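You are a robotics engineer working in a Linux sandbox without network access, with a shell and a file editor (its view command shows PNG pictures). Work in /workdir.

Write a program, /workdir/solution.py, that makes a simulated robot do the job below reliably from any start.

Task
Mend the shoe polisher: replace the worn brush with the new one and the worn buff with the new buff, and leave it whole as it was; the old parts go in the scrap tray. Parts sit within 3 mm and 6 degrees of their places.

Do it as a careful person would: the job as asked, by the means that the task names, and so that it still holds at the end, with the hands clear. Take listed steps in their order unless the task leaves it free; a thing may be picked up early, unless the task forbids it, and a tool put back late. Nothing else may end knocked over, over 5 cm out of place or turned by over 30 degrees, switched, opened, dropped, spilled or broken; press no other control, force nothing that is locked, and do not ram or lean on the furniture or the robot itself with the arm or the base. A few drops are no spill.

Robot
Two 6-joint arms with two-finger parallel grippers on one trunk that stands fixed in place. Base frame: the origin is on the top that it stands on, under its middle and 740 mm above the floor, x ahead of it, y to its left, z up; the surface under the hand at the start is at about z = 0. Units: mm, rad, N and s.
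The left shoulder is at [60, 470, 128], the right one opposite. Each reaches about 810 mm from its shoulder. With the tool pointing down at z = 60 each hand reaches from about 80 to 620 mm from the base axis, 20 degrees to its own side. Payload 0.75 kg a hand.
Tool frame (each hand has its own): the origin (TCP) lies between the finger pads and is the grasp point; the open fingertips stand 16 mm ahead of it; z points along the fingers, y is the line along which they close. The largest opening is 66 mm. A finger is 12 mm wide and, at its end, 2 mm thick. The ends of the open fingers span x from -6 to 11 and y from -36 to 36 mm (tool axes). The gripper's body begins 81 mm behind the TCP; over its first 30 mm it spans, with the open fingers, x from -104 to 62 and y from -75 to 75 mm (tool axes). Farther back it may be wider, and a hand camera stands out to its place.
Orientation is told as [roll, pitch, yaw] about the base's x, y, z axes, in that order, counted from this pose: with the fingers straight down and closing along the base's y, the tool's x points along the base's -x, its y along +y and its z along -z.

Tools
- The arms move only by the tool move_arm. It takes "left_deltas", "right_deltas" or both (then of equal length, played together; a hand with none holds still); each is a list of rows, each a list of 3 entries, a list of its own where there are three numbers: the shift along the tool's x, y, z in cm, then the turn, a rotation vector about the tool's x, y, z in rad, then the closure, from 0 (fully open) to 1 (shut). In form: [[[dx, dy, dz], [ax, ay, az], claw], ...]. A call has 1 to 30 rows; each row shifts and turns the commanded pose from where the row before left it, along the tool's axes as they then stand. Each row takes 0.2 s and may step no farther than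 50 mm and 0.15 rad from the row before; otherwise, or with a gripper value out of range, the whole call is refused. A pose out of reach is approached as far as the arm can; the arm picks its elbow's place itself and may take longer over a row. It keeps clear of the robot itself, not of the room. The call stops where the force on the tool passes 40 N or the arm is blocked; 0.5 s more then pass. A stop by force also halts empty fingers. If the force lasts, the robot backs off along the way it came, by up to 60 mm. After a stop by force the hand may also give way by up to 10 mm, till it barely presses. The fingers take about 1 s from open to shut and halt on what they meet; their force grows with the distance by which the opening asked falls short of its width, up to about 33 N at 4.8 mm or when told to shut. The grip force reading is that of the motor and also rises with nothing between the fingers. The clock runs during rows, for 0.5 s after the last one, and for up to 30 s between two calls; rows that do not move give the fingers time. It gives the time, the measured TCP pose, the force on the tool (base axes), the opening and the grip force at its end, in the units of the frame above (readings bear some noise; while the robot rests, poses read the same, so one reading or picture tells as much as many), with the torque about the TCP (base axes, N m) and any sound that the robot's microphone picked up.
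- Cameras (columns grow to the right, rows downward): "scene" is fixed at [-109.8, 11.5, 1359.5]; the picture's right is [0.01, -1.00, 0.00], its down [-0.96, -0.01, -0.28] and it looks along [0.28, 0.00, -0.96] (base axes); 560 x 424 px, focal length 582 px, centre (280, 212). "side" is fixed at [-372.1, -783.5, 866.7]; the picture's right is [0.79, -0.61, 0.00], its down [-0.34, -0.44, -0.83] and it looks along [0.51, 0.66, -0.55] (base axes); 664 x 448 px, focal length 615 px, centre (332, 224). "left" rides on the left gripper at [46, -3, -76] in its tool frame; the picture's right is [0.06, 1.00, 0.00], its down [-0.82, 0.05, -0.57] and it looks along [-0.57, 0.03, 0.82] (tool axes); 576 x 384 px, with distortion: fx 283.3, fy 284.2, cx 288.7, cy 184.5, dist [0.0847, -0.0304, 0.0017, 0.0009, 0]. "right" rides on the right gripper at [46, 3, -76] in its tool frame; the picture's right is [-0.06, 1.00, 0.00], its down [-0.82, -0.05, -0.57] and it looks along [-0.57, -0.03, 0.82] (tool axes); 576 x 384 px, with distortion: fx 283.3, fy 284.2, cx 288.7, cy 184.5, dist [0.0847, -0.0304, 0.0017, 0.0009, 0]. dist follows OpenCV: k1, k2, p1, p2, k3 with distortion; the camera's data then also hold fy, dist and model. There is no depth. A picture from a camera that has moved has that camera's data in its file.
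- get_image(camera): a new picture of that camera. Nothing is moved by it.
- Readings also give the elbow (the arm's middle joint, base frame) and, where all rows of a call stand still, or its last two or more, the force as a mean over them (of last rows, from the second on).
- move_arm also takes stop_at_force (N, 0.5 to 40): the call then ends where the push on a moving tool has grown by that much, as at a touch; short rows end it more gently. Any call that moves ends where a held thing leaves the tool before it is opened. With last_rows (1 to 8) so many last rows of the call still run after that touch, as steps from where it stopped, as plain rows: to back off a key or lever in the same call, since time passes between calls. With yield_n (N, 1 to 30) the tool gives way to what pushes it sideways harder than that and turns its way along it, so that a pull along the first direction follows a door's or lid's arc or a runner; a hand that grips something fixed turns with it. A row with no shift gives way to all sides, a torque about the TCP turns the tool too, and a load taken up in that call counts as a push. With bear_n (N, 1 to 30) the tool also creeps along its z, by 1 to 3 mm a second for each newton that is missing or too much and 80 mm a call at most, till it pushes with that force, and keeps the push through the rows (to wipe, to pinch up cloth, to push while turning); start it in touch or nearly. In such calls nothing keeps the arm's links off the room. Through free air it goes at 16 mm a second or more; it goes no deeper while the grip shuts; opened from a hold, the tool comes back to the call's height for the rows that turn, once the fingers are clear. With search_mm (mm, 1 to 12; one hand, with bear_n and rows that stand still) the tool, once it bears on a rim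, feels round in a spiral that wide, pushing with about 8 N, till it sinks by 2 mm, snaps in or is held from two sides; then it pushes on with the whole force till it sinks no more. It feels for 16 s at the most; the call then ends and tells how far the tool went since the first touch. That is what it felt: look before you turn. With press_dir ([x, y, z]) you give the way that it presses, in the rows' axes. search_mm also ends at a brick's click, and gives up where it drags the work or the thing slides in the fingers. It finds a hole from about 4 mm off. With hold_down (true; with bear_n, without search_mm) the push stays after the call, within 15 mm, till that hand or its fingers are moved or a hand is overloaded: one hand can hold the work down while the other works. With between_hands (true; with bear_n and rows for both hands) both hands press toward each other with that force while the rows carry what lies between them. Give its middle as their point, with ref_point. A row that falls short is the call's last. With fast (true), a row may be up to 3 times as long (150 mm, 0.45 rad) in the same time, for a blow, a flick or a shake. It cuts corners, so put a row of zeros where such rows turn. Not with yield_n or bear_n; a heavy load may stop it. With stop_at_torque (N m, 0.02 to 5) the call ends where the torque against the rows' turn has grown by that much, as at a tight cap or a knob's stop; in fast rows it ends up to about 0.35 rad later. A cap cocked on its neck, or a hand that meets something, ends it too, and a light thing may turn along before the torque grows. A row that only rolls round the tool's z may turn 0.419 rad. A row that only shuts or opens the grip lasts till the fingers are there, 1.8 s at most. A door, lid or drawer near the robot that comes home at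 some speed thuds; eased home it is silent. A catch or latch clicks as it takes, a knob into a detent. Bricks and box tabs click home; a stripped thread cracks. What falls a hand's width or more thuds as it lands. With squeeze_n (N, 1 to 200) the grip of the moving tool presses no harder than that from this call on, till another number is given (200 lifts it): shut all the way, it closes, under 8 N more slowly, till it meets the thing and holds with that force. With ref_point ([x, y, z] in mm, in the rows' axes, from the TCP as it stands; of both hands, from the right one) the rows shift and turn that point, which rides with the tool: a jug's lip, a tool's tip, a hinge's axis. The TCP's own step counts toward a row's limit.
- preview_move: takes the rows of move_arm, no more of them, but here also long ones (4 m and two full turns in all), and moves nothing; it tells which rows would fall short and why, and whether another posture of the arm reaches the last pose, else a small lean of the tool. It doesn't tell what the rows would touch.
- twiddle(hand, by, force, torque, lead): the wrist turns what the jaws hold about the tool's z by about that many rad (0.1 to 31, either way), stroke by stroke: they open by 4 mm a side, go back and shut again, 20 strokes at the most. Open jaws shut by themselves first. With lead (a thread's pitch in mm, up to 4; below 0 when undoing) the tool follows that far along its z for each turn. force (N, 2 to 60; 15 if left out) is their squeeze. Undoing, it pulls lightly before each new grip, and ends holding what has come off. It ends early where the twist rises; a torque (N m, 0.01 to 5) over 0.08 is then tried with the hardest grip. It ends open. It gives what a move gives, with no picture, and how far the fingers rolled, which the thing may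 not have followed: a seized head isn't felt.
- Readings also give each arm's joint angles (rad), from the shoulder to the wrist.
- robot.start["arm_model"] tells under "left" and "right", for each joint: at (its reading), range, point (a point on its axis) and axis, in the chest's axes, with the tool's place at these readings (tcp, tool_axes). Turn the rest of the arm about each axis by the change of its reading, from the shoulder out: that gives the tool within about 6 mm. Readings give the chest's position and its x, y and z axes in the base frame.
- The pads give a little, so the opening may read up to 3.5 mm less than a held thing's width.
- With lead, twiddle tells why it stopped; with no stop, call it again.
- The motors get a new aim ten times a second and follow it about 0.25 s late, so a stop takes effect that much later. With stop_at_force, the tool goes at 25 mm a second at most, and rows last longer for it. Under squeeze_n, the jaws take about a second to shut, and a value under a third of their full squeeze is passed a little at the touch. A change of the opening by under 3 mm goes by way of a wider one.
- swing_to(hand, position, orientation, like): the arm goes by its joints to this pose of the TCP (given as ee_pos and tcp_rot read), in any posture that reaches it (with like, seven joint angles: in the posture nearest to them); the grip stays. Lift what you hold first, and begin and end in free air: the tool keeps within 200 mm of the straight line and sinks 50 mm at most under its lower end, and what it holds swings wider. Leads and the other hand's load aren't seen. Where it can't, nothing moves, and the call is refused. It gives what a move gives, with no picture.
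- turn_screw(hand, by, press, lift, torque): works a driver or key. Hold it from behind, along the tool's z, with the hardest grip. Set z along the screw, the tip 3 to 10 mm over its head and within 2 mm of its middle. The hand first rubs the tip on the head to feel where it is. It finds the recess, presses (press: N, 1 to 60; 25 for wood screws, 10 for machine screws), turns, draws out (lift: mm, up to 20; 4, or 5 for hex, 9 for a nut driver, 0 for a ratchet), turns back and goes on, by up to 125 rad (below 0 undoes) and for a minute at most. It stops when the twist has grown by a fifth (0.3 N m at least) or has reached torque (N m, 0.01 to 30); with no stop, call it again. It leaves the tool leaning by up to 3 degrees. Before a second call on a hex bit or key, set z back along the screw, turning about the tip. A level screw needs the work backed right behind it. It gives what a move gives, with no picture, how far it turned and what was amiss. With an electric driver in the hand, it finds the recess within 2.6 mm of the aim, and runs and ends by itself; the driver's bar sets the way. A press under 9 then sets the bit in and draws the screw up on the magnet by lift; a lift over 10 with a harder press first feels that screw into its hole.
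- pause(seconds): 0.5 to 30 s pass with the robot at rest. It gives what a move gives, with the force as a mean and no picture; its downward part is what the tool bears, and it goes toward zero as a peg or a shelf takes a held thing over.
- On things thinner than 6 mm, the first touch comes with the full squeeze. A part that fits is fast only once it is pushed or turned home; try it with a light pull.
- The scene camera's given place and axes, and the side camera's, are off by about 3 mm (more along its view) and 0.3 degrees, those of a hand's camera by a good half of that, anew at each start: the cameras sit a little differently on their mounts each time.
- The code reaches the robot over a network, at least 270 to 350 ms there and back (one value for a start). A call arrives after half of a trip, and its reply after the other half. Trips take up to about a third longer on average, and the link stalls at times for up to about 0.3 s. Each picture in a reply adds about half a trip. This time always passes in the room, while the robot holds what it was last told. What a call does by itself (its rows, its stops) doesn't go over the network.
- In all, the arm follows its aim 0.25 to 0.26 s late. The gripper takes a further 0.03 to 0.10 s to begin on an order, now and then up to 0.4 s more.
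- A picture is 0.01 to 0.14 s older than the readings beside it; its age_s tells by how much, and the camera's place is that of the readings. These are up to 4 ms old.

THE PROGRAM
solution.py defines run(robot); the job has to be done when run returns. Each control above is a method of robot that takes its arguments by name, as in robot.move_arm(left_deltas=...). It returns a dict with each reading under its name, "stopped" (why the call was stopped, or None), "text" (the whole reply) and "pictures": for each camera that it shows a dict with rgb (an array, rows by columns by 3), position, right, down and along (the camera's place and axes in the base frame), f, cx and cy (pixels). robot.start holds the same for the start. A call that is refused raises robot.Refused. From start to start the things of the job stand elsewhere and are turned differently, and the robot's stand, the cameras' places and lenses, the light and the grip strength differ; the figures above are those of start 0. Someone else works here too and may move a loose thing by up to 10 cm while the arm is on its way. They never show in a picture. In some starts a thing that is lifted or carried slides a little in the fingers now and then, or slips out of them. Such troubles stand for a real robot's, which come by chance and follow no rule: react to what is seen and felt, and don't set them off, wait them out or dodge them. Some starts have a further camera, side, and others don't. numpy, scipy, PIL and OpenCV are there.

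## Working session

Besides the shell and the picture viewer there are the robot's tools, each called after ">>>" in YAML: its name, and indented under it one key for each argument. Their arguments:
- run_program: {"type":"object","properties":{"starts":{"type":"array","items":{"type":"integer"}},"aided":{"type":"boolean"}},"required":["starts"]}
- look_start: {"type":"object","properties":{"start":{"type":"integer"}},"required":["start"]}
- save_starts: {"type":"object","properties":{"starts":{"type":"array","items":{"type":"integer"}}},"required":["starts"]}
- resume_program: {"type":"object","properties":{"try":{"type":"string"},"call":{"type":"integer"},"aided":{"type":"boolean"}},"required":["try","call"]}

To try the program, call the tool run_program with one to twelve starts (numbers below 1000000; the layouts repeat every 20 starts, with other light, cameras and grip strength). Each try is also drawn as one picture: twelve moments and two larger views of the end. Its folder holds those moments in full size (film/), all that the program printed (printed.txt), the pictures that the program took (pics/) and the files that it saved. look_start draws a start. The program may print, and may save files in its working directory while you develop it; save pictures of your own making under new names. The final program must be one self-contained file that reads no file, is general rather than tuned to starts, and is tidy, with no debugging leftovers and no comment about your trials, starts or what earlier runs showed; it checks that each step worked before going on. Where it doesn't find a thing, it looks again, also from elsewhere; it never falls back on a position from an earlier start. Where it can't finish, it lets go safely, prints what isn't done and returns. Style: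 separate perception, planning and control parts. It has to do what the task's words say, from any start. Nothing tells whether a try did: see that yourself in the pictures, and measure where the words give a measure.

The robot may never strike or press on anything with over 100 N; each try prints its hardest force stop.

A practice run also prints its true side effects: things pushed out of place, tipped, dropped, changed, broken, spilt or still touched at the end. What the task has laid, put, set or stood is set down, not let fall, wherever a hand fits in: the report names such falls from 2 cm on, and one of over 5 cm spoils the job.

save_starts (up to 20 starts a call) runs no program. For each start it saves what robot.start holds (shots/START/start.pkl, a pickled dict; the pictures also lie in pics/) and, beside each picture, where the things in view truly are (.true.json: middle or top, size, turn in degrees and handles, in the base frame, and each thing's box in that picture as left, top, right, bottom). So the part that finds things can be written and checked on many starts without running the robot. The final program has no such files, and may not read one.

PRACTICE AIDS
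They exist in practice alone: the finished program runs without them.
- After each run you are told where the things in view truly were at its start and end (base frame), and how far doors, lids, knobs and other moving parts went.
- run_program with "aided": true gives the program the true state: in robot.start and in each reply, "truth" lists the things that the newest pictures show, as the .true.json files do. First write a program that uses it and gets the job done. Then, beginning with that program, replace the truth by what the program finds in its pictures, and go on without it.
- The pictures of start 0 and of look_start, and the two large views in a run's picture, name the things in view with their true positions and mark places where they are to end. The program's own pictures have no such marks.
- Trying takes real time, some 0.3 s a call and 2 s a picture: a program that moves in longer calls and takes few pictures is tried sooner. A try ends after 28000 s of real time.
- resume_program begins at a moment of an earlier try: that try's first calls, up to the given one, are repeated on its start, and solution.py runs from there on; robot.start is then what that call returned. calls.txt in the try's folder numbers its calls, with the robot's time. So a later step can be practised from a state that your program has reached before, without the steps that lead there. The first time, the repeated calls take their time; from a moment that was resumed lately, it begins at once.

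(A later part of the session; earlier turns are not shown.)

```bash
cd /workdir && wc -l src/* && cat src/j_job*
```

```text
   247 src/a_head.py
   143 src/b_view.py
   123 src/d_survey.py
   218 src/e_fit.py
    66 src/f_figure.py
   227 src/g_things.py
   473 src/h_plan.py
   226 src/i_control.py
   503 src/j_job.py
  2226 total


# =============================================================================
# The job
# =============================================================================
SURE = 0.42
"""The least score of an outline that counts as a sighting."""
PROBES = [(0, 0), (0, 0), (1.5, 0), (-1.5, 0), (0, 1.5), (0, -1.5)]
"""How far up and sideways of the shaft a part is aimed, push after push."""


class Job:
    def __init__(self, robot):
        self.robot = robot
        left, right = Arm(robot, "left"), Arm(robot, "right")
        self.room = Room([left.linkage.shoulder, right.linkage.shoulder])
        self.hands = [Hand(self.room, left, right), Hand(self.room, right, left)]
        self.stands = {name: Stand(picture) for name, picture in robot.start["pictures"].items()
                       if name in ("scene", "side")}
        self.overview, self.ends = None, []
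        self.to_do = ["replacing the brush", "replacing the buff"]

    def do(self):
        self.take_stock()
        for end in self.ends:
            self.stand_clear()
            Repair(self, end).do()
            self.to_do.pop(0)

    def look_from(self, name):
        return View(self.robot.get_image(camera=name)["pictures"][name], self.stands[name])

    def rest(self, hand):
        hand.travel(hand.plan.rest())

    def lookouts(self):
        """Fresh pictures of the bench: from the fixed cameras first, then from the hands."""
        for name in self.stands:
            yield self.look_from(name)
        for hand in self.hands:
            side = np.sign(hand.arm.linkage.shoulder[1])
            for x, y in itertools.product((230, 390), (60, 270)):
                view = hand.view_from(hand.plan.viewpoint(np.array([x, y * side, 0.0]), 430, 1.25))
                if view is not None:
                    yield view
            self.stand_clear()

    def find_figure(self, figure, height, name):
        for view in itertools.chain([self.overview], self.lookouts()):
            fit = figure.find(view, height)
            if fit.score > 0.4:
                return fit.pose
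        raise Failure(f"the {name} is nowhere to be seen")

    def take_stock(self):
        """Find the things of the job, and calibrate the arms."""
        room = self.room
        self.stand_clear()
        self.overview = self.look_from("scene")
        room.polisher = self.find_figure(POLISHER_FIGURE, AXIS_HEIGHT, "polisher")
        if room.polisher.axis[1] < 0:
            room.polisher = room.polisher.flipped()
        room.tray = self.find_figure(TRAY_FIGURE, TRAY_HALF[0], "scrap tray")
        new = {name: Part("new " + name, WHEEL, None, WHEEL_FIGURES[colour])
               for name, colour in (("brush", "brown"), ("buff", "yellow"))}
        for part in new.values():
            place_in_cradle(part, self.find_figure(part.figure, CRADLED_HEIGHT, part.name))
        self.set_up_ends(["brush", "buff"], new)

        survey = Survey()
        survey.add(self.overview)
        for shift in (0, 40):
            for hand, end in zip(self.hands, self.ends):
                if survey.support.get(hand.arm.linkage, 0) < 6:
                    self.tour(hand, end.pose.moved(AHEAD * shift), survey)
            survey.adjust()
        fit = find_polisher(survey.views[1:], room.polisher)
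        if fit.score < SURE or min(survey.support.get(hand.arm.linkage, 0) for hand in self.hands) < 4:
            raise Failure("the polisher cannot be located well enough")
        room.polisher = fit.pose
        room.tray = TRAY_FIGURE.match([self.overview], room.tray, 20, 0.1).pose
        for part in new.values():
            place_in_cradle(part, part.figure.match([self.overview], part.pose, 20, 0.2).pose)
        left, right = (rim_lightness(survey.views, fit.pose.along(side * WHEEL.seat)) for side in (1, -1))
        self.set_up_ends(["brush", "buff"] if left >= right else ["buff", "brush"], new)
        self.ends.sort(key=lambda end: end.name != "brush")
        room.note_clutter(survey.points)

    def set_up_ends(self, names, new):
        poses = self.room.polisher, self.room.polisher.flipped()
        self.ends = [End(name, pose, new[name]) for name, pose in zip(names, poses)]
        self.room.parts = [part for end in self.ends for part in (end.worn, end.spacer, end.cap, end.new)]

    def tour(self, hand, end, survey):
        for pose in hand.plan.survey_poses(end):
            view = hand.view_from(pose)
            if view is not None:
                survey.add(view)
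        self.stand_clear()

    def keep_up(self):
        """See whether someone has moved the tray or a new wheel."""
        view = self.look_from("scene")
        self.room.tray = followed(view, TRAY_FIGURE, self.room.tray, 0.25)
        for end in self.ends:
            if is_cradled(end.new):
                place_in_cradle(end.new, followed(view, end.new.figure, end.new.pose, 0.55))
        return view

    def stand_clear(self):
        """Put down whatever is still held, and take both hands away."""
        waiting = self.hands
        for attempt in range(4):
            waiting = [hand for hand in waiting if not self.clear(hand, attempt > 0)]
        if waiting:
            raise Failure(f"the {waiting[0].arm.side} hand cannot get to its rest")

    def clear(self, hand, back_off):
        """Try once to empty a hand and bring it to its rest; tell whether that worked."""
        try:
            if back_off:
                hand.withdraw()
            if hand.arm.held is not None:
                self.put_down(hand)
            self.rest(hand)
        except Mishap as mishap:
            print(f"The {hand.arm.side} hand is not yet clear: {mishap}.")
            hand.plan.shun()
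            return False
        return True

    def is_bare(self, points):
        """Whether the table was seen to be free at these points."""
        view = self.overview
        seen = view.sample(view.coloured("table").astype(np.float32), view.project(points * [1, 1, 0])[None])
        return bool(view.shows(points).all() and seen.mean() > 0.8)

    def check_hold(self, arm, watcher):
        """See, with the watching arm's camera, how the part sits in the arm's fingers."""
        part = arm.held
        fit = find_in_hand(watcher.look(), part.kind, part.pose, self.room.screens([part]))
        if fit.score > SURE:
            part.pose = regular(fit.pose, arm.pose)
            arm.hold = arm.pose.inverse() * part.pose

    def put_down(self, hand):
        """Set the held part down on a free spot of the table."""
        arm, part = hand.arm, hand.arm.held
        side = np.sign(arm.linkage.shoulder[1]) * self.room.polisher.axis
        near = self.room.polisher.p + 150 * side - 110 * AHEAD
        tool = hand.plan.parking(near, self.is_bare) or hand.plan.parking(near, lambda points: True)
        if tool is None:
            raise Mishap(f"there is no room to put the {part.name} down")
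        hand.travel(tool.moved(UP * 25))
        if part.kind is not WHEEL:
            self.check_hold(arm, arm)
        hand.set_down(tool, 0.0)
        hand.let_go()
        part.pose = settled(part.kind, part.pose)
        hand.line(arm.pose.along(-STANDOFF).moved(UP * 10))


def place_in_cradle(part, pose):
    part.pose = Pose(pose.p * [1, 1, 0] + UP * CRADLED_HEIGHT, frame(level(pose.axis)))
    if not part.dropped:
        part.cradle = part.pose.moved(UP * (13 - CRADLED_HEIGHT))


def is_cradled(part):
    return part.cradle is not None and abs(part.pose.p[2] - CRADLED_HEIGHT) < 4 and abs(part.pose.axis[2]) < 0.2


def followed(view, figure, pose, least):
    """A thing's pose, changed only if the picture clearly shows it somewhere else."""
    evidence, area = figure.cover([view], pose, np.zeros((1, 3)))
    fit = figure.match([view], pose, 120, 0.6)
    return fit.pose if fit.score > max(evidence[0] / area + 0.06, least) else pose


class Repair:
    """The work on one end of the shaft, by the hand on that side; the other hand lends its camera."""

    def __init__(self, job, end):
        self.job, self.room, self.end = job, job.room, end
        self.hand, self.helper = job.hands if end.pose.axis[1] > 0 else job.hands[::-1]
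        self.arm, self.plan = self.hand.arm, self.hand.plan

    def do(self):
        end = self.end
        for step, part in ((self.make_way, end.new), (self.park, end.cap), (self.park, end.spacer),
                           (self.make_way, end.new), (self.scrap, end.worn),
                           (self.mount, end.new), (self.mount, end.spacer), (self.mount, end.cap)):
            try:
                self.persist(step, part)
            except Failure as trouble:
                if part is not end.worn or end.carries(part) or self.arm.held is part:
                    raise
                print(f"Not done: laying the {part.name} in the tray, because {trouble}.")

    def persist(self, step, part):
        for _ in range(9):
            try:
                return step(part)
            except Mishap as mishap:
                print(f"Trying again: {mishap}.")
                self.plan.shun()
        raise Failure(f"the {part.name} could not be handled")

    # -- finding ------------------------------------------------------------------------------
    def sight(self, part, view):
        """The part's pose, if the view shows it at or next to where it is thought to be."""
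        screens = self.room.screens([part])
        if part.figure is not None and not on_face(part.pose):
            fit = part.figure.match([view], part.pose, 14, 0.2)
        elif self.end.carries(part):
            fit = find_on_shaft([view], self.end, part, screens)
        else:
            fit = find_resting([view], part.kind, [part.pose], 20, screens)
        return fit.pose if fit.score > SURE else None

    def is_faint(self, part):
        """Whether the part is a worn wheel on its rim, which shows nothing sharp to the hand that takes it."""
        return part is self.end.worn and not on_face(part.pose)

    def locate(self, part):
        """See where a part that was just let go has come to rest."""
        pose = self.sight(part, self.arm.look())
        if pose is None:
            self.seek(part)
        else:
            part.pose = pose

    def seek(self, part):
        """Look for a part that is not where it was thought to be."""
        part.lost, tried = True, []
        if self.seek_on_shaft(part):
            return
        for view in filter(None, self.views_round(part)):
            for guess in self.candidates(part, view):
                if all(np.linalg.norm(guess.p - place) > 12 for place in tried):
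                    tried.append(guess.p)
                    if self.confirm(part, guess, view):
                        return
        raise Failure(f"the {part.name} is nowhere to be seen")

    def view_of(self, target, distance, elevation, away=None):
        return self.hand.view_from(self.plan.viewpoint(target, distance, elevation, away))

    def views_round(self, part):
        """Pictures of the table: where the part was last, under the shaft, and farther and farther out."""
        place, end = part.pose.p * [1, 1, 0], self.end.pose
        if part.kind is WHEEL and not on_face(part.pose):
            for yaw, elevation in ((0, 0.95), (1.6, 0.8), (-1.6, 0.8), (0.8, 0.7), (-0.8, 0.7)):
                yield self.view_of(place + UP * WHEEL.radius, 290, elevation, turn(UP * yaw) @ part.pose.axis)
        yield self.view_of(place, 270, 1.2)
        for yaw in (0.7, -0.7):
            yield self.view_of(end.along(WHEEL.seat).p * [1, 1, 0], 230, 0.65, turn(UP * yaw) @ end.axis)
        for shift in grid(450, 170)[1:]:
            if on_bench(place + shift):
                yield self.view_of(place + shift, 270, 1.2)

    def seek_on_shaft(self, part):
        end = self.end
        if Solid(end.pose.along(150), [30, 45]).distances(part.pose.p) > 0:
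            return False
        view = self.view_of(end.pose.along(160).p, 170, 0.8, end.pose.axis)
        fit = view and find_on_shaft([view], end, part, self.room.screens([part]))
        if fit and fit.score > SURE:
            part.pose, part.lost = fit.pose, False
        return not part.lost

    def strays(self, part, views):
        """The poses, away from all known things, at which the views show something like the part."""
        view, screens = views[-1], self.room.screens([part])
        if part.kind is WHEEL:
            fits = [fit for fit in find_wheels(views, screens) if figure_of(view, fit.pose) is part.figure]
        else:
            fits = find_strays(view, part.kind, self.room.floor, screens)
        return [fit.pose for fit in fits if fit.score > 0.5 and self.room.admits(part, fit.pose)]

    def candidates(self, part, view):
        """Poses at which the view may show a lost part."""
        poses = self.strays(part, [view])[:3]
        if part.figure is not None:
            fit = part.figure.find(view, CRADLED_HEIGHT)
            poses += [fit.pose] if fit.score > SURE else []
        return poses

    def confirm(self, part, guess, first_view):
        """Take a close look at a place where the lost part may be."""
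        elevation, away = (0.95, None) if on_face(guess) else (0.7, guess.axis)
        view = self.view_of(guess.p, 130 + 1.5 * part.kind.radius, elevation, away)
        if view is None:
            return False
        views = [first_view, view]
        if part.kind is not WHEEL:
            guesses = [guess] + resting_poses(part.kind, guess.p, self.room.floor(guess.p))
            fit = find_resting(views, part.kind, guesses, 20, self.room.screens([part]))
            poses = [fit.pose] if fit.score > SURE and self.room.admits(part, fit.pose) else []
        else:
            poses = self.strays(part, views)
            if part.figure is not None and not poses:
                fit = part.figure.match(views, guess, 20, 0.3)
                poses = [fit.pose] if fit.score > 0.6 else []
        if poses:
            part.pose, part.lost = poses[0], False
            if is_cradled(part):
                place_in_cradle(part, part.pose)
        return not part.lost

    # -- taking -------------------------------------------------------------------------------
    def take_hold(self, part):
        """Find the part and shut the fingers on it."""
        hand, arm = self.hand, self.arm
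        if arm.held is part:
            return
        arm.grip(66)
        for _ in range(4):
            if part.lost or (self.is_faint(part) and not self.end.carries(part)):
                self.seek(part)
            planned, (tool, shift) = part.pose, self.plan.taking(part, self.end.carries(part))
            hand.travel(tool and tool.along(-STANDOFF))
            if self.is_faint(part):
                break
            pose = self.sight(part, arm.look())
            if pose is None and shift is not None:  # what hems the part in may also hide it
                break
            if pose is None:
                part.lost = True
                continue
            part.pose = pose
            if np.linalg.norm(pose.p - planned.p) < 10 and (pose.axis @ planned.axis > 0.9 or on_face(pose)):
                break
        else:
            raise Mishap(f"the {part.name} keeps out of sight")
        tool = self.plan.grasp_like(part, planned, tool)
        if shift is not None:
            hand.slide_out(part, tool, shift)
            raise Mishap(f"the {part.name} was hemmed in")
        arm.grip(opening_for(part))
        hand.settle(tool.along(-STANDOFF), 3)
        hand.close_on(part, tool)

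    def fetch(self, part):
        """Take the part and draw it off the shaft, or lift it from where it rests."""
        hand, end, held = self.hand, self.end, self.arm.held is part
        self.take_hold(part)
        if end.carries(part):
            for more in (0, 8):
                out = PIN_TIP + 7 + part.kind.half - end.place_of(part.pose)
                if out > 3:
                    hand.line(self.arm.pose.moved(end.pose.axis * (out + more)), 5, limit=30, free=False)
            if end.carries(part):
                raise Mishap(f"the {part.name} does not come off")
        elif not held:
            hand.line(self.arm.pose.moved(UP * (30 if part.kind is WHEEL else 20)), 8, free=False)

    def fetch_by_faces(self, wheel):
        """Fetch a wheel; one that lay flat is passed to the other hand and back, to free its bore."""
        if self.helper.arm.held is not wheel:
            self.post_helper()
            self.fetch(wheel)
            if on_face(self.arm.hold):
                self.helper.take_from(self.hand)
        if self.helper.arm.held is wheel:
            self.hand.take_from(self.helper)
            self.job.rest(self.hand)
            self.post_helper()

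    def post_helper(self):
        """Put the other hand where its camera sees the hub of a wheel that is held before the shaft."""
        end = self.end.pose
        self.helper.travel(self.helper.plan.viewpoint(end.along(PIN_TIP + 14).p, 375, 0.61, -end.axis - 0.25 * AHEAD))

    # -- steps --------------------------------------------------------------------------------
    def make_way(self, part):
        """Slide the new wheel aside in its cradle if it stands in the way of the parts that come off."""
        self.job.keep_up()
        if np.linalg.norm(self.plan.way_making(self.end)) < 6:
            return
        self.take_hold(part)
        shift = self.plan.way_making(self.end)
        if np.any(shift):
            self.hand.line(self.arm.pose.moved(shift + 3 * unit(shift)), 4, limit=20, free=False)
        self.hand.let_go()
        place_in_cradle(part, part.pose)
        self.hand.withdraw()

    def park(self, part):
        self.fetch(part)
        self.job.put_down(self.hand)
        self.locate(part)

    def scrap(self, part):
        """Lay the worn wheel in the tray."""
        hand, arm, room = self.hand, self.arm, self.room
        self.fetch(part)
        tray = None
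        while tray is not room.tray:
            tray = room.tray
            plan = self.plan.scrapping(part, arm.hold, self.tray_halves())
            plan = plan or self.plan.scrapping(part, arm.hold, (-1, 1))
            if plan is None:
                raise Mishap("there is no room in the tray")
            tool, entry, out, resting = plan
            hand.travel(tool.moved(entry))
            self.job.keep_up()
        hand.settle(tool.moved(entry), 2.0)
        hand.set_down(tool, TRAY_FLOOR)
        hand.let_go(66)
        part.pose = resting
        hand.line(arm.pose.moved(out), 6, free=False)
        hand.line(arm.pose.along(-20).moved(UP * 35))
        self.locate(part)
        if room.within_tray(part.pose.p) < 25:
            raise Mishap(f"the {part.name} is not in the tray")

    def tray_halves(self):
        """The halves of the tray that this hand may fill and still leave the other hand one that it can use."""
        waiting = [end.worn for end in self.job.ends if end is not self.end and end.carries(end.worn)]
        hold = hold_for(WHEEL, 0).inverse()
        return [half for half in (-1, 1) if all(self.helper.plan.scrapping(worn, hold, [-half]) for worn in waiting)]

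    def mount(self, part):
        """Slide the part onto the shaft, and let it go only when it is home."""
        hand, arm, end, kind = self.hand, self.arm, self.end, part.kind
        if kind is WHEEL:
            self.job.keep_up()
            self.fetch_by_faces(part)
        else:
            self.fetch(part)
        plan = self.plan.mounting(end)
        if plan is None:
            self.job.put_down(hand)
            raise Mishap(f"the {part.name} is badly held")
        arm.hold, seat = plan
        if not self.thread_on(part, seat):
            if kind is not WHEEL:
                self.job.put_down(hand)
            raise Mishap(f"the {part.name} does not go onto the shaft")
        hand.let_go()
        part.pose = end.pose.along(end.place_of(part.pose))
        hand.withdraw()
        pose = self.sight(part, arm.look())
        if pose is None or end.place_of(pose) > kind.seat + (1.5 if kind is CAP else 6):
            raise Mishap(f"the {part.name} is not in its place")
        self.job.rest(self.helper)

    def thread_on(self, part, seat):
        """Aim the held part at the shaft, a little aside after each miss; tell whether it got to its seat.

        A miss can tip a cap between the fingers unseen, so a cap has only one push for each grasp.
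        """
        hand, arm, kind = self.hand, self.arm, part.kind
        before = seat.along(kind.short_of(PIN_TIP + 13))
        hand.travel(before.moved(UP * 15) * arm.hold.inverse())
        for _ in range(1 if kind is CAP else len(PROBES)):
            self.job.check_hold(arm, self.helper.arm if kind is WHEEL else arm)
            offset = seat.R @ np.append(PROBES[part.misses % len(PROBES)], 0)
            hand.settle(before.moved(offset) * arm.hold.inverse(), 1.5)
            if self.push_home(part, seat.moved(offset)):
                return True
            part.misses += 1
            hand.line(before * arm.hold.inverse(), 5, free=False)
        return False

    def push_home(self, part, seat):
        """Bring the held part over the pin and to its seat; tell whether it got there."""
        hand, arm, kind = self.hand, self.arm, part.kind

        def short():
            return self.end.place_of(part.pose) - kind.seat

        def tool(distance):
            return seat.along(distance) * arm.hold.inverse()

        gate = kind.short_of(PIN_TIP if kind is CAP else SHOULDER)
        if not hand.approach(tool(gate + 3.5), 12):
            return False
        hand.line(tool(4 if kind is CAP else -2), 3, 12, free=False)
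        while kind is WHEEL and short() > gate - 5 and arm.feel_in(-seat.axis):
            pass
        if short() > gate - 5:
            return False
        if kind is CAP:
            return hand.snap_in(tool(0), -seat.axis, 22)
        if short() > 2:
            seat = Pose(part.pose.p - seat.axis * short(), seat.R)
            hand.line(tool(short() + 2), free=False)
            hand.line(tool(-2), 3, 18, free=False)
        return short() < 3.5


def run(robot):
    job = Job(robot)
    try:
        job.do()
    except (Failure, Mishap, robot.Refused) as trouble:
        print(f"Not done: {' and '.join(job.to_do)}, because {trouble}.")
    try:
        job.stand_clear()
    except (Failure, robot.Refused) as trouble:
        print(f"Not done: taking the hands away, because {trouble}.")
```

```bash
cd /workdir && cat src/i_control* && cat dev/s7.py && cat dev/build.sh
```

```text
# =============================================================================
# Control
# =============================================================================
PLAY = np.array([5.4, 8.7, 8.1, 2.5, 2.0, 4.8]) * 1e-3
"""How far friction leaves each moving joint behind its aim."""


class Arm:
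    """Moves one arm by its joint angles, making up for their play and for the sag of the tool."""

    def __init__(self, robot, side):
        self.robot, self.side = robot, side
        self.linkage = Linkage(robot.start, side)
        self.closure, self.held, self.hold = 0.0, None, None
        self.aim, self.sag = tool_reading(robot.start, side), np.zeros(6)
        self._read(robot.start)

    @property
    def pose(self):
        return self.linkage.true_tool(self.joints)

    def _read(self, reply):
        self.reading = tool_reading(reply, self.side)
        angles = np.array(reply[self.side + "_joint angles"])[self.linkage.moving]
        self.joints = self.linkage.solve(self.reading, angles)
        self.opening = reply[self.side + "_grip_width"]
        self.force = np.array(reply[self.side + "_contact_force"])
        self.heard = str(reply.get("heard") or "")

    def _send(self, aims, closure=None, **options):
        """Command these tool poses in turn, then the closure; tell whether the call ran to its end."""
        rows, passed = [], [self.aim]
        for aim in aims:
            span = passed[-1].step_to(aim)
            count = int(max(np.linalg.norm(span[:3]) / 45, np.linalg.norm(span[3:]) / 0.135)) + 1
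            for _ in range(count):
                shift, spin = span.reshape(2, 3) @ passed[-1].R / count
                rows.append([(shift / 10).tolist(), spin.tolist(), self.closure])
                passed.append(passed[-1].nudged(span / count))
        if closure is not None:
            self.closure = closure
            rows.append([[0, 0, 0], [0, 0, 0], closure])
        self.aim, stopped = passed[-1], None
        while rows and not stopped:
            reply = self.robot.move_arm(**{self.side + "_deltas": rows[:30]}, **options)
            rows, stopped = rows[30:], reply["stopped"]
            self._read(reply)
        if stopped:
            self.aim = nearest_on(passed, self.reading.p) if "row's line" in stopped else self.reading
        self._follow_load()
        return not stopped

    def _follow_load(self):
        part = self.held
        if part is not None:
            part.pose = self.pose * self.hold
            if self.opening < 0.5 * part.kind.width:
                self.held, part.lost, part.dropped = None, True, True
                raise Mishap(f"the {part.name} slipped out of the fingers")

    def follow(self, path, free=True, **options):
        """Go through these joint angles; free says that nothing is touched on the way."""
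        aims, way, passed = [], np.zeros(6), self.joints
        for joints, coming in zip(path, [*path[1:], path[-1]]):
            moves = np.abs(coming - passed) > 0.001
            way, passed = np.where(moves, np.sign(coming - passed), way), np.where(moves, joints, passed)
            aims.append(self.linkage.unfold(joints + PLAY * way)[0].nudged(self.sag))
        gain = 0.95 if np.abs(path - self.joints).max() > 0.2 else 0.6
        if not self._send(aims, **options) or (free and np.linalg.norm(self.force) > 16):
            return False
        if free:
            self.sag += gain * self.reading.step_to(self.linkage.unfold(path[-1])[0])
            self.sag[:3] /= max(1, np.linalg.norm(self.sag[:3]) / 15)
            if np.linalg.norm(self.sag[3:]) > 0.04:  # too much for a sag: the robot has changed the aim
                self.aim, self.sag = self.aim.nudged(-self.sag), np.zeros(6)
        return True

    def grip(self, opening):
        """Stop pressing on whatever is touched, then move the fingers."""
        self._send([self.reading.nudged(self.sag)], float(np.clip(1 - opening / 66, 0, 1)))

    def feel_in(self, direction):
        """Press this way, feel round for a hole and push into it; tell whether one was found."""
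        start = self.reading
        self._send([self.aim], bear_n=10, search_mm=3, press_dir=(direction @ self.pose.R).tolist())
        self.aim = self.reading
        return (self.reading.p - start.p) @ direction > 8

    def look(self):
        picture = self.robot.get_image(camera=self.side)["pictures"][self.side]
        return View(picture, self.linkage, self.joints, self.opening)


class Hand:
    """An arm with its planner: the moves from which the job is made."""

    def __init__(self, room, arm, other):
        self.arm, self.plan, self.gape = arm, Planner(room, arm, other), 66.0

    def miss(self, goal):
        return self.arm.pose.apart(goal)

    def travel(self, goal):
        """Go to a pose in free air, round whatever stands between."""
        if goal is None:
            raise Mishap("no pose was found that the arm can take")
        if self.miss(goal) < 4:
            return
        path = self.plan.route(goal)
        if not (self.arm.follow(path) and self.miss(goal) < 40 and self.settle(goal, 8)):
            reached = np.abs(path - self.arm.joints).max(1).argmin()
            self.arm.follow(path[max(reached - 4, 0):reached + 1][::-1], free=False)
            raise Mishap("the arm was held up on its way")

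    def view_from(self, pose):
        """A picture from this tool pose, or None if the arm cannot get there."""
        try:
            self.travel(pose)
        except Mishap:
            return None
        return self.arm.look()

    def line(self, goal, step=20.0, limit=None, free=True):
        """Go straight; with a limit, stop where the push grows by that many newtons."""
        path = self.plan.line(self.arm.pose, self.arm.joints, goal, step)[1:]
        return len(path) == 0 or self.arm.follow(path, free, **({"stop_at_force": limit} if limit else {}))

    def settle(self, goal, tolerance):
        """Correct the pose a few times; tell whether it is then within the tolerance."""
        for _ in range(3):
            if self.miss(goal) > tolerance:
                self.line(goal)
        return self.miss(goal) <= tolerance

    def approach(self, goal, limit):
        """Go straight and exactly to a pose close to something; tell whether the way was free."""
        if not (self.line(goal.towards(self.arm.pose, 0.2), 5, limit) and self.line(goal, 4, limit)):
            return False
        return self.settle(goal, 1.0) or self.miss(goal) < 4

    def snap_in(self, home, direction, force):
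        """Press this way toward a pose, step by step; tell whether something was heard to snap in.

        It gives up at that force, or where the hand is pushed off its line.
        """
        arm, start = self.arm, self.arm.pose
        for depth in np.arange(4, 20, 2):
            aside = np.linalg.norm(np.cross(arm.pose.p - home.p, direction))
            if "snap" in arm.heard or -arm.force @ direction > force or aside > 4:
                break
            self.line(start.moved(direction * depth), free=False)
        return "snap" in arm.heard

    def enter_bore(self, tool):
        """Dip at places round this pose until the fingertip sinks into the bore, which it only just fits."""
        for aside in (0, -1, 1, -2, 2, -0.5, 0.5):
            aim = tool.moved(tool.R[:, 0] * aside)
            self.settle(aim.along(-10), 0.7)
            self.line(aim.along(2), 2, limit=8, free=False)
            if tool.local(self.arm.pose.p)[2] > -0.8:
                return True
        return False

    def close_on(self, part, tool):
        """From its standoff, put the fingers round a part and shut them."""
        arm, standoff, by_bore = self.arm, self.arm.pose, lies_flat(part)
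        self.gape = opening_for(part)
        if self.enter_bore(tool) if by_bore else self.approach(tool, 15):
            arm.grip(0)
            if -4 < arm.opening - (WHEEL.radius - 2 if by_bore else part.kind.width) < 2:
                arm.held, arm.hold = part, arm.pose.inverse() * regular(part.pose, arm.pose)
                arm.hold.p[1] *= by_bore
                return
            arm.grip(self.gape)
        self.line(standoff, free=False)
        raise Mishap(f"the fingers did not get hold of the {part.name}")

    def slide_out(self, part, tool, shift):
        """From its standoff, nip a part, slide it along the ground and let it go."""
        arm, gape = self.arm, opening_to_nip(part)
        arm.grip(gape)
        self.settle(tool.along(-STANDOFF), 3)
        if self.approach(tool, 15):
            arm.grip(0)
            start, part.lost = arm.pose, arm.opening < 8
            if not part.lost:
                self.line(start.moved(shift + UP), 5, limit=15, free=False)
                part.pose = part.pose.moved((arm.pose.p - start.p) * [1, 1, 0])
            arm.grip(gape)
        self.withdraw()

    def take_from(self, other):
        """Take a wheel out of the other hand, by its faces."""
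        part = other.arm.held
        self.travel(self.plan.rest())
        self.arm.grip(66)
        other.travel(other.plan.offering())
        tool = self.plan.takeover(part)
        self.travel(tool and tool.along(-STANDOFF))
        self.close_on(part, tool)
        other.let_go()
        other.withdraw()

    def let_go(self, opening=None):
        self.arm.held = None
        self.arm.grip(opening or self.gape)

    def withdraw(self):
        self.line(self.arm.pose.along(-STANDOFF))

    def set_down(self, tool, floor):
        """Bring the tool to about this pose, and lower it until the ground, at this height, bears the part."""
        arm, start = self.arm, self.arm.pose

        def gap(pose):
            held = pose * arm.hold
            return held.p[2] - arm.held.kind.depth_below(held) - floor

        tool = tool.moved(-UP * gap(tool))
        self.line(tool.moved(UP * 10), 5, limit=8)
        self.line(tool.moved(-UP), 2, limit=8, free=False)
        if gap(arm.pose) > 8:
            self.line(start, free=False)
            raise Mishap(f"something lies under the {arm.held.name}")


# whole job, with forced misses of the caps
_thread, _plain = Repair.thread_on, PROBES
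def _thread2(self, part, seat):
    global PROBES
    forced = [(-3, 0), (-4, 0), (-2, 0)] if self.end.name == 'brush' else [(-3.5, 0), (-2.5, 0), (-1.5, 0)]
    PROBES = forced + _plain if part.kind is CAP else _plain
    if part.kind is CAP: say('PROBE', PROBES[part.misses])
    return _thread(self, part, seat)
Repair.thread_on = _thread2
def _capt(r, s, part, seat):
    if part.kind is not CAP: return
    for t in s.job.robot.get_image(camera=s.arm.side).get('truth') or []:
        if 'cap' in t['name'] and np.linalg.norm(np.array(t['centre']) - seat.p) < 60: say('   truth', (np.array(t['centre']) - s.end.pose.along(CAP.seat).p).round(), 'tilt', t.get('tilt'))
_trace(Repair, 'push_home', after=_capt)
#!/bin/bash
# build.sh [dev] : concatenate src into solution.py (with the tracing tail if "dev")
cd /workdir; cat src/*.py > solution.py; [ "$1" = dev ] && cat dev/tail.py $2 >> solution.py; python3 -m py_compile solution.py && wc -l solution.py
```

```bash
cd /workdir && cat src/g_things* && sed -n 1,473p src/h_plan* | grep -n "def " 
```

```text
# =============================================================================
# Perception: the things of the job
# =============================================================================
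AXIS_HEIGHT = 95.0
SHOULDER, PIN_TIP = 152.6, 166.3
"""Places on the shaft are told as distances from the polisher's middle."""
CRADLED_HEIGHT, HUB_RADIUS = 62.5, 22.0
TRAY_HALF = np.array([15.0, 67.5, 145.0])
TRAY_FLOOR = 4.0


class Kind:
    """A kind of part; its z axis points outward on the shaft, and seat is the place of its middle."""

    def __init__(self, radius, half, seat, width, body):
        self.radius, self.half, self.seat, self.width, self.body = radius, half, seat, width, body
        self.skin = np.vstack([circle(radius, 0)] + [drum_corners(r, -half, half) for r in np.arange(radius, 0, -16)])

    def short_of(self, place):
        """How far the part is from its seat when its inner face is at this place on the shaft."""
        return place + self.half - self.seat

    def depth_below(self, pose):
        """How far the part reaches below its middle at this pose."""
        rise = abs(pose.axis[2])
        return self.half * rise + self.radius * np.sqrt(max(1 - rise ** 2, 0))


def mirrored(corners):
    return [(-z, radius) for z, radius in corners[::-1]] + corners


CAP = Kind(14.0, 12.0, 164.3, 28.0, Turned(
    [(-12, 0), (-12, 13.9), (10.7, 13.9), (12, 12.7), (12, 0)], red=True))
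SPACER = Kind(21.0, 7.0, 144.8, 42.0, Turned(
    mirrored([(7, 21), (7, 0)]), rings=mirrored([(7, 21), (7, 7.7)])))
WHEEL = Kind(54.0, 18.0, 119.0, 35.0, Turned(
    mirrored([(18, 53), (18, 0)]), rings=mirrored([(18, HUB_RADIUS), (18, 7.5)]), fuzzy=[(-19, 19)]))
MOTOR = [(52, 49.9), (66, 43.5), (75, 29.4), (75, 12), (95, 12), (95, 24), (100.7, 24)]
BARE_POLISHER = Turned(
    mirrored(MOTOR + [(100.7, 5.9), (SHOULDER, 5.9), (SHOULDER, 3.9), (PIN_TIP, 3.9), (PIN_TIP, 0)]),
    rings=mirrored([(50.3, 50.2)]))
WHOLE_POLISHER = Turned(
    mirrored(MOTOR + [(100.7, 54), (137, 54), (137, 21), (152, 21), (152, 13.9), (174.7, 13.9),
                      (176, 12.7), (176, 0)]),
    rings=mirrored([(50.3, 50.2)]), fuzzy=[(-138, -100), (100, 138)])


class Part:
    """A loose part and where it was last seen or left."""

    def __init__(self, name, kind, pose, figure=None):
        self.name, self.kind, self.pose, self.figure = name, kind, pose, figure
        self.cradle, self.lost, self.dropped, self.misses = None, False, False, 0


class End:
    """One end of the shaft with its parts; the frame's z points outward from the polisher's middle."""

    def __init__(self, name, pose, new):
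        self.name, self.pose, self.new = name, pose, new
        self.worn = Part("worn " + name, WHEEL, pose.along(WHEEL.seat))
        self.spacer = Part(name + " spacer", SPACER, pose.along(SPACER.seat))
        self.cap = Part(name + " cap", CAP, pose.along(CAP.seat))

    def place_of(self, pose):
        return self.pose.local(pose.p)[2]

    def carries(self, part):
        """Whether the part is on the shaft."""
        x, y, place = self.pose.local(part.pose.p)
        return np.hypot(x, y) < 6 and 0 < place - part.kind.half < PIN_TIP


def find_polisher(views, guess):
    """The polisher's exact pose, its z axis pointing to the robot's left."""
    fit = locate(views, WHOLE_POLISHER, [guess.moved(UP * dz) for dz in (-3, 0, 3)], 20,
                 [4, 8, 8, 0.03, 0.01, 0.01], UP)
    axis = fit.pose.axis * np.sign(fit.pose.axis[1])
    return Fit(Pose(fit.pose.p, frame(axis)), fit.score, fit.length)


def rim_lightness(views, wheel):
    """How light the top of a wheel's rim looks beside the table; bristles are lighter than a worn buff."""
    angles = np.linspace(-0.6, 0.6, 15)
    rim = wheel.apply([[52 * np.cos(a), 52 * np.sin(a), z] for a in angles for z in range(-10, 11, 4)])
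    shares = []
    for view in views:
        shown = view.shows(rim)
        if shown.mean() > 0.7 and view.coloured("table").sum() > 2000:
            light = view.sample(view.tones, view.project(rim[shown])[None])[0, :, 0]
            shares.append(np.percentile(light, 85) / np.median(view.tones[..., 0][view.coloured("table")]))
    return float(np.median(shares)) if shares else 0.0


def find_on_shaft(views, end, part, screens):
    """A part that sits somewhere on the shaft."""
    places = np.arange(part.kind.seat - 2, PIN_TIP + part.kind.half, 3.0)
    guesses = [end.pose.along(place) for place in places]
    fits = [refine(views, part.kind.body, guess, guess, [0.7, 0.7, 4, 0.02, 0.02, 0.01], screens)
            for guess in guesses]
    return max(fits, key=lambda fit: fit.score)


def find_in_hand(view, kind, expected, screens=()):
    """A held part, which may have slid along the finger pads or tipped between them.

    The y axis of the expected pose of a cap or spacer is the line along which the fingers close.
    """
    if kind is WHEEL:
        return locate([view], kind.body, [expected], 25, [15, 15, 0.5, 0.02, 0.02, 0.01],
                      expected.axis, screens, expected)
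    guesses = [expected.moved(view.pose.axis * depth) for depth in (0, -4, 4, -8, 8)]
    slid = locate([view], kind.body, guesses, 10, [3, 0.8, 3, 0.02, 0.02, 0.01], None, screens, expected)
    guesses = [guess.spun([0, tip, 0]) for guess in guesses for tip in (-0.17, 0.17, -0.35, 0.35)]
    tipped = locate([view], kind.body, guesses, 10, [6, 0.8, 6, 0.02, 0.2, 0.01], None, screens, expected)
    return tipped if tipped.score > slid.score + 0.05 else slid


def resting_poses(kind, point, floor):
    """The ways in which a part can rest with its middle over the point."""
    place = np.array([point[0], point[1], floor])
    standing = Pose(place + UP * kind.half, np.eye(3))
    yaws = np.arange(8) * np.pi / 8
    return [standing] + [Pose(place + UP * kind.radius, frame(heading(yaw))) for yaw in yaws]


def on_face(pose):
    """Whether a part at this pose rests on a face, and not on its rim."""
    return abs(pose.axis[2]) > 0.7


def lies_flat(part):
    """Whether the part is a wheel on its face, which can only be taken by its bore and its rim."""
    return part.kind is WHEEL and on_face(part.pose)


def settled(kind, pose):
    """The pose in which a part that was let go on the table comes to rest."""
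    axis = UP * np.sign(pose.axis[2]) if on_face(pose) else level(pose.axis)
    ground = Pose(pose.p * [1, 1, 0], frame(axis))
    return ground.moved(UP * kind.depth_below(ground))


def resting_slack(pose):
    """How a resting part may move without leaving its support."""
    return [8, 8, 0.8, 0.02, 0.02, 0.01] if on_face(pose) else [0.8, 8, 8, 0.3, 0.02, 0.01]


def facing(view, pose):
    """The cosine between a part's axis and the direction from it to the camera."""
    return float(unit(view.pose.p - pose.p) @ pose.axis)


def closed_end_out(view, cap):
    """A cap's pose with its axis pointing to the closed end; the open end shows a dark bore."""
    near = cap if facing(view, cap) > 0 else cap.flipped()
    circles = near.apply([circle(1.5, CAP.half), circle(9, CAP.half)])
    if facing(view, near) < 0.25 or not view.shows(circles[0]).all():
        return cap
    middle, ring = np.median(view.sample(view.tones, view.project(circles))[..., 0], axis=1)
    return near.flipped() if middle < 0.65 * ring else near


def find_resting(views, kind, guesses, reach, screens):
    """A part that rests within reach of one of the guesses."""
    best = Fit(guesses[0], 0.0, 0.0)
    for standing in (True, False):
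        alike = [guess for guess in guesses if on_face(guess) == standing]
        if alike:
            fit = locate(views, kind.body, alike, reach, resting_slack(alike[0]), UP, screens)
            best = max(best, fit, key=lambda entry: entry.score)
    if kind is CAP:
        best.pose = closed_end_out(views[-1], best.pose)
    return best


def find_strays(view, kind, floor, screens):
    """The fits of a cap or spacer anywhere in the picture, the best first; floor gives the height of the ground."""
    edges = cv2.blur(view.edge_maps().max(0), (9, 9)) * (view.covered == 0)
    starts = []
    for v, u in itertools.product(range(24, view.height, 48), range(24, view.width, 48)):
        place = view.at_height([[u, v]], kind.half)[0]
        size = view.pixel_size(place)
        if on_bench(place) and size < 1.6 and edges[v - 24:v + 24, u - 24:u + 24].max() > 0.2:
            starts += sweep(view, kind.body, resting_poses(kind, place, floor(place)), 30 * size, UP, screens, 2)
    fits = [refine([view], kind.body, start, start, resting_slack(start), screens) for start in starts]
    return sorted(fits, key=lambda fit: -fit.score)


def ovals(image):
    """The outlines of the image's even patches that have the shape of an ellipse."""
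    shapes = []
    for patch in cv2.MSER_create(3, 100, 15000).detectRegions(cv2.GaussianBlur(image, (0, 0), 1).astype(np.uint8))[0]:
        hull = cv2.convexHull(patch)[:, 0]
        if len(hull) < 10:
            continue
        (middle, sizes, _), area = cv2.fitEllipse(hull), cv2.contourArea(hull)
        shape = np.array([*middle, *sizes])
        if abs(area / (np.pi / 4 * sizes[0] * sizes[1] + 1) - 1) < 0.06 and len(patch) > 0.75 * area:
            if all(np.abs(shape - other).max() > 3 for other in shapes):
                shapes.append(shape)
                yield hull


def find_wheels(views, screens):
    """The fits of wheels at any tilt, the best first; the last view must show their wooden hubs."""
    view, fits = views[-1], []
    red, _, blue = cv2.split(view.rgb * (view.covered == 0)[..., None])
    for outline in itertools.chain(ovals(np.maximum(red - 0.7 * blue, 0)), ovals(blue)):
        for hub in disc_poses(view, outline, HUB_RADIUS):
            start = hub.along(-WHEEL.half)
            if on_bench(start.p) and -25 < start.p[2] - WHEEL.depth_below(start) < 70:
                fits.append(refine(views, WHEEL.body, start, start, [15, 15, 15, 0.15, 0.15, 0.01], screens))
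    return sorted(fits, key=lambda fit: -fit.score)


def figure_of(view, wheel):
    """The figure of the new wheel whose colour this wheel has, or None if it is a worn one."""
    face = wheel.apply(np.vstack([circle(radius, WHEEL.half, 24) for radius in (30, 37, 44)]))
    pixels = view.project(face[view.shows(face)]).round().astype(int)
    for colour, figure in WHEEL_FIGURES.items():
        if view.coloured(colour)[pixels[:, 1], pixels[:, 0]].sum() > 0.4 * len(pixels):
            return figure
    return None
9:    def __init__(self, pose, half):
12:    def distances(self, points):
20:def column(point, radius, height):
27:    def __init__(self, shoulders):
33:    def solids(self, but=()):
50:    def note_clutter(self, points):
58:    def distances(self, points, but=()):
65:    def admits(self, part, pose):
72:    def within_tray(self, points):
76:    def floor(self, point):
79:    def screens(self, but=()):
100:def finger_points(opening):
105:def leaning(away, pitch):
111:def looking(target, away, elevation, distance):
118:def hold_for(kind, slant):
130:def holds_by_bore():
136:def nips(point, away, depth):
144:def regular(pose, tool):
149:def both_ways(kind, pose):
154:def wheel_layings(spot, away, by_bore):
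175:def awkwardness(joints):
185:    def __init__(self, room, arm, other):
189:    def posture(self, pose):
204:    def leeway(self, joints):
209:    def reaches(self, joints, pose, margin):
213:    def clearances(self, poses, opening, but=(), load=None):
225:    def choose(self, options, opening, but=(), load=None):
243:    def shun(self):
247:    def route(self, goal):
258:    def arch(self, lead, tail):
280:    def swing(self, first, last, bulge):
288:    def line(self, start, joints, goal, step=25.0):
301:    def rest(self):
305:    def viewpoint(self, target, distance, elevation, away=None):
314:    def survey_poses(self, end):
328:    def grasp(self, part, mounted):
348:    def sliding(self, part):
364:    def taking(self, part, mounted):
375:    def grasp_like(part, planned, tool):
380:    def offering(self):
388:    def takeover(self, part):
394:    def mounting(self, end):
403:    def parking(self, near, bare):
431:    def scrapping(self, part, hold, halves):
455:    def way_making(self, end):
466:def opening_for(part):
471:def opening_to_nip(part):
```

```bash
cd /workdir && ls runs | tail -12; grep -n "PROBE" runs/047_start4/trace.txt | head; wc -l runs/047_start4/trace.txt; cat dev/tail.py | head -80
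```

```text
045_start13
045_start18
045_start444211
045_start7
046_start13
046_start18
046_start444211
046_start7
047_start11
047_start4
047_start444211
047_start9
81:PROBE (-3, 0)
98:PROBE (-4, 0)
115:PROBE (-2, 0)
132:PROBE (0, 0)
204:PROBE (-3.5, 0)
221:PROBE (-2.5, 0)
238:PROBE (-1.5, 0)
250:PROBE (0, 0)
258:PROBE (0, 0)
265:PROBE (1.5, 0)
299 runs/047_start4/trace.txt


# ---------------- dev only ----------------
import functools, pickle, time as _time, traceback
np.set_printoptions(precision=1, suppress=True, linewidth=200)
LOG = []; FITS = []; _out = open('trace.txt', 'w')
def say(*a): print(*a, file=_out, flush=True)
class Rec:
    def __init__(s, robot): s.robot = robot; s.start = robot.start; s.Refused = robot.Refused; LOG.append(('start', {}, dict(robot.start)))
    def __getattr__(s, n):
        def f(**kw):
            r = getattr(s.robot, n)(**kw); LOG.append((n, kw, dict(r)))
            if n == 'move_arm':
                side = 'left' if 'left_deltas' in kw else 'right'
                extra = [l for l in r['text'].split('\n') if l and not l.startswith(('left', 'right', 'time', 'chest', 'stops so far'))]
                if r['stopped'] or extra or 'stop_at_force' in kw:
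                    say('      #%d' % (len(LOG) - 1), side[0], 'lim', kw.get('stop_at_force'), 'F', r[side + '_contact_force'], 'w', r[side + '_grip_width'], [l.replace('the force on the tool changed by as much as was asked', 'FORCE').split('; the commanded')[0] for l in extra] or '')
            return r
        return f
def _f(x):
    if isinstance(x, Pose): return 'P%s a%s' % (x.p.round(1), (x.axis * 100).round())
    if isinstance(x, Fit): return 'fit %.2f L%d %s' % (x.score, x.length, _f(x.pose))
    if isinstance(x, Part): return x.name
    if isinstance(x, tuple): return ' '.join(map(_f, x))
    return str(x)
def _trace(owner, name, before=False, after=None):
    g = owner if isinstance(owner, dict) else None
    old = g[name] if g else getattr(owner, name)
    @functools.wraps(old)
    def new(*a, **k):
        if before: say('#%d' % (len(LOG) - 1), name, *[x.name for x in a if isinstance(x, Part)])
        r = old(*a, **k)
        if after: after(r, *a, **k)
        return r
    if g: g[name] = new
    else: setattr(owner, name, new)
_look = Arm.look
def _look2(self):
    v = _look(self); v.call = len(LOG) - 1; v.truth = LOG[-1][2].get('truth'); return v
Arm.look = _look2
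_lf = Job.look_from
def _lf2(self, name):
    v = _lf(self, name); v.call = len(LOG) - 1; v.truth = LOG[-1][2].get('truth'); return v
Job.look_from = _lf2
def _note(name, views, body, fit, screens=(), ref=None):
    v = views[-1]
    say('   ', name, '#%d' % v.call, _f(fit), '' if ref is None else 'd%s %.1fdeg' % (ref.local(fit.pose.p).round(1), np.degrees(angle_between(ref.axis, fit.pose.axis))))
    FITS.append((name, v.call, fit.score, Outline(v, body, fit.pose, screens).pixels, v.project(fit.pose.p)))
for _n in ('make_way', 'park', 'scrap', 'mount', 'seek'): _trace(Repair, _n, True)
_G = globals()
_trace(_G, 'find_on_shaft', after=lambda r, views, end, part, screens: _note('shaft', views, part.kind.body, r, screens, end.pose.along(part.kind.seat)))
_trace(_G, 'find_in_hand', after=lambda r, view, kind, expected, screens=(): _note('hand', [view], kind.body, r, screens, expected))
_trace(_G, 'find_resting', after=lambda r, views, kind, guesses, reach, screens: _note('rest', views, kind.body, r, screens, guesses[0]))
_trace(_G, 'find_polisher', after=lambda r, views, guess: _note('polisher', views, WHOLE_POLISHER, r, (), guess))
_trace(_G, 'rim_lightness', after=lambda r, *a: say('    rim', round(r, 2)))
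_trace(Figure, 'match', after=lambda r, s, views, guess, reach, swing: (reach < 30 or np.linalg.norm(r.pose.p - guess.p) > 6) and say('    figure', s.pieces[0][0], '#%d' % views[-1].call, _f(r), (r.pose.p - guess.p).round(1)))
_trace(Survey, 'adjust', after=lambda r, s: say('    survey', len(s.points), [int(x) for x in s.support.values()], *[(c.errors * np.where(c.spread < 0.1, 1e3, 1)).round() for c in s.support]))
_trace(Hand, 'close_on', after=lambda r, s, part, tool: say('    closed #%d' % (len(LOG) - 1), part.name, 'w', s.arm.opening, 'miss', tool.local(s.arm.pose.p).round(1), 'q', s.arm.joints.round(1)))
_trace(Hand, 'set_down', after=lambda r, s, tool, floor: say('    set_down', _f(s.arm.held.pose), 'gap %.1f' % (s.arm.held.pose.p[2] - s.arm.held.kind.depth_below(s.arm.held.pose) - floor), 'q', s.arm.joints.round(1)))
_trace(_G, 'find_strays', after=lambda r, view, *a: say('    strays #%d' % view.call, *[_f(f) for f in r[:3]]))
_trace(Repair, 'confirm', after=lambda r, s, part, guess, v: say('    confirm', r, _f(guess)))
_trace(_G, 'find_wheels', after=lambda r, views, *a: say('    strays(w) #%d' % views[-1].call, *[_f(f) for f in r[:4]]))
_trace(Repair, 'push_home', after=lambda r, s, part, seat: say('    pushed', r, seat.local(part.pose.p).round(1), 'sag', (s.arm.sag * [1,1,1,1e3,1e3,1e3]).round(1)))
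_trace(Planner, 'way_making', after=lambda r, s, end: say('    way', r))
_run = run
_print = print
def print(*a, **k):
    _print(*a, **k)
    if 'file' not in k: _print('!! #%d' % (len(LOG) - 1), *a, file=_out, flush=True)
def run(robot):
    t = _time.time()
    try: _run(Rec(robot))
    except Exception: print(traceback.format_exc())
    finally:
        say('real', round(_time.time() - t)); pickle.dump(LOG, open('log.pkl', 'wb')); pickle.dump(FITS, open('fits.pkl', 'wb'))
```

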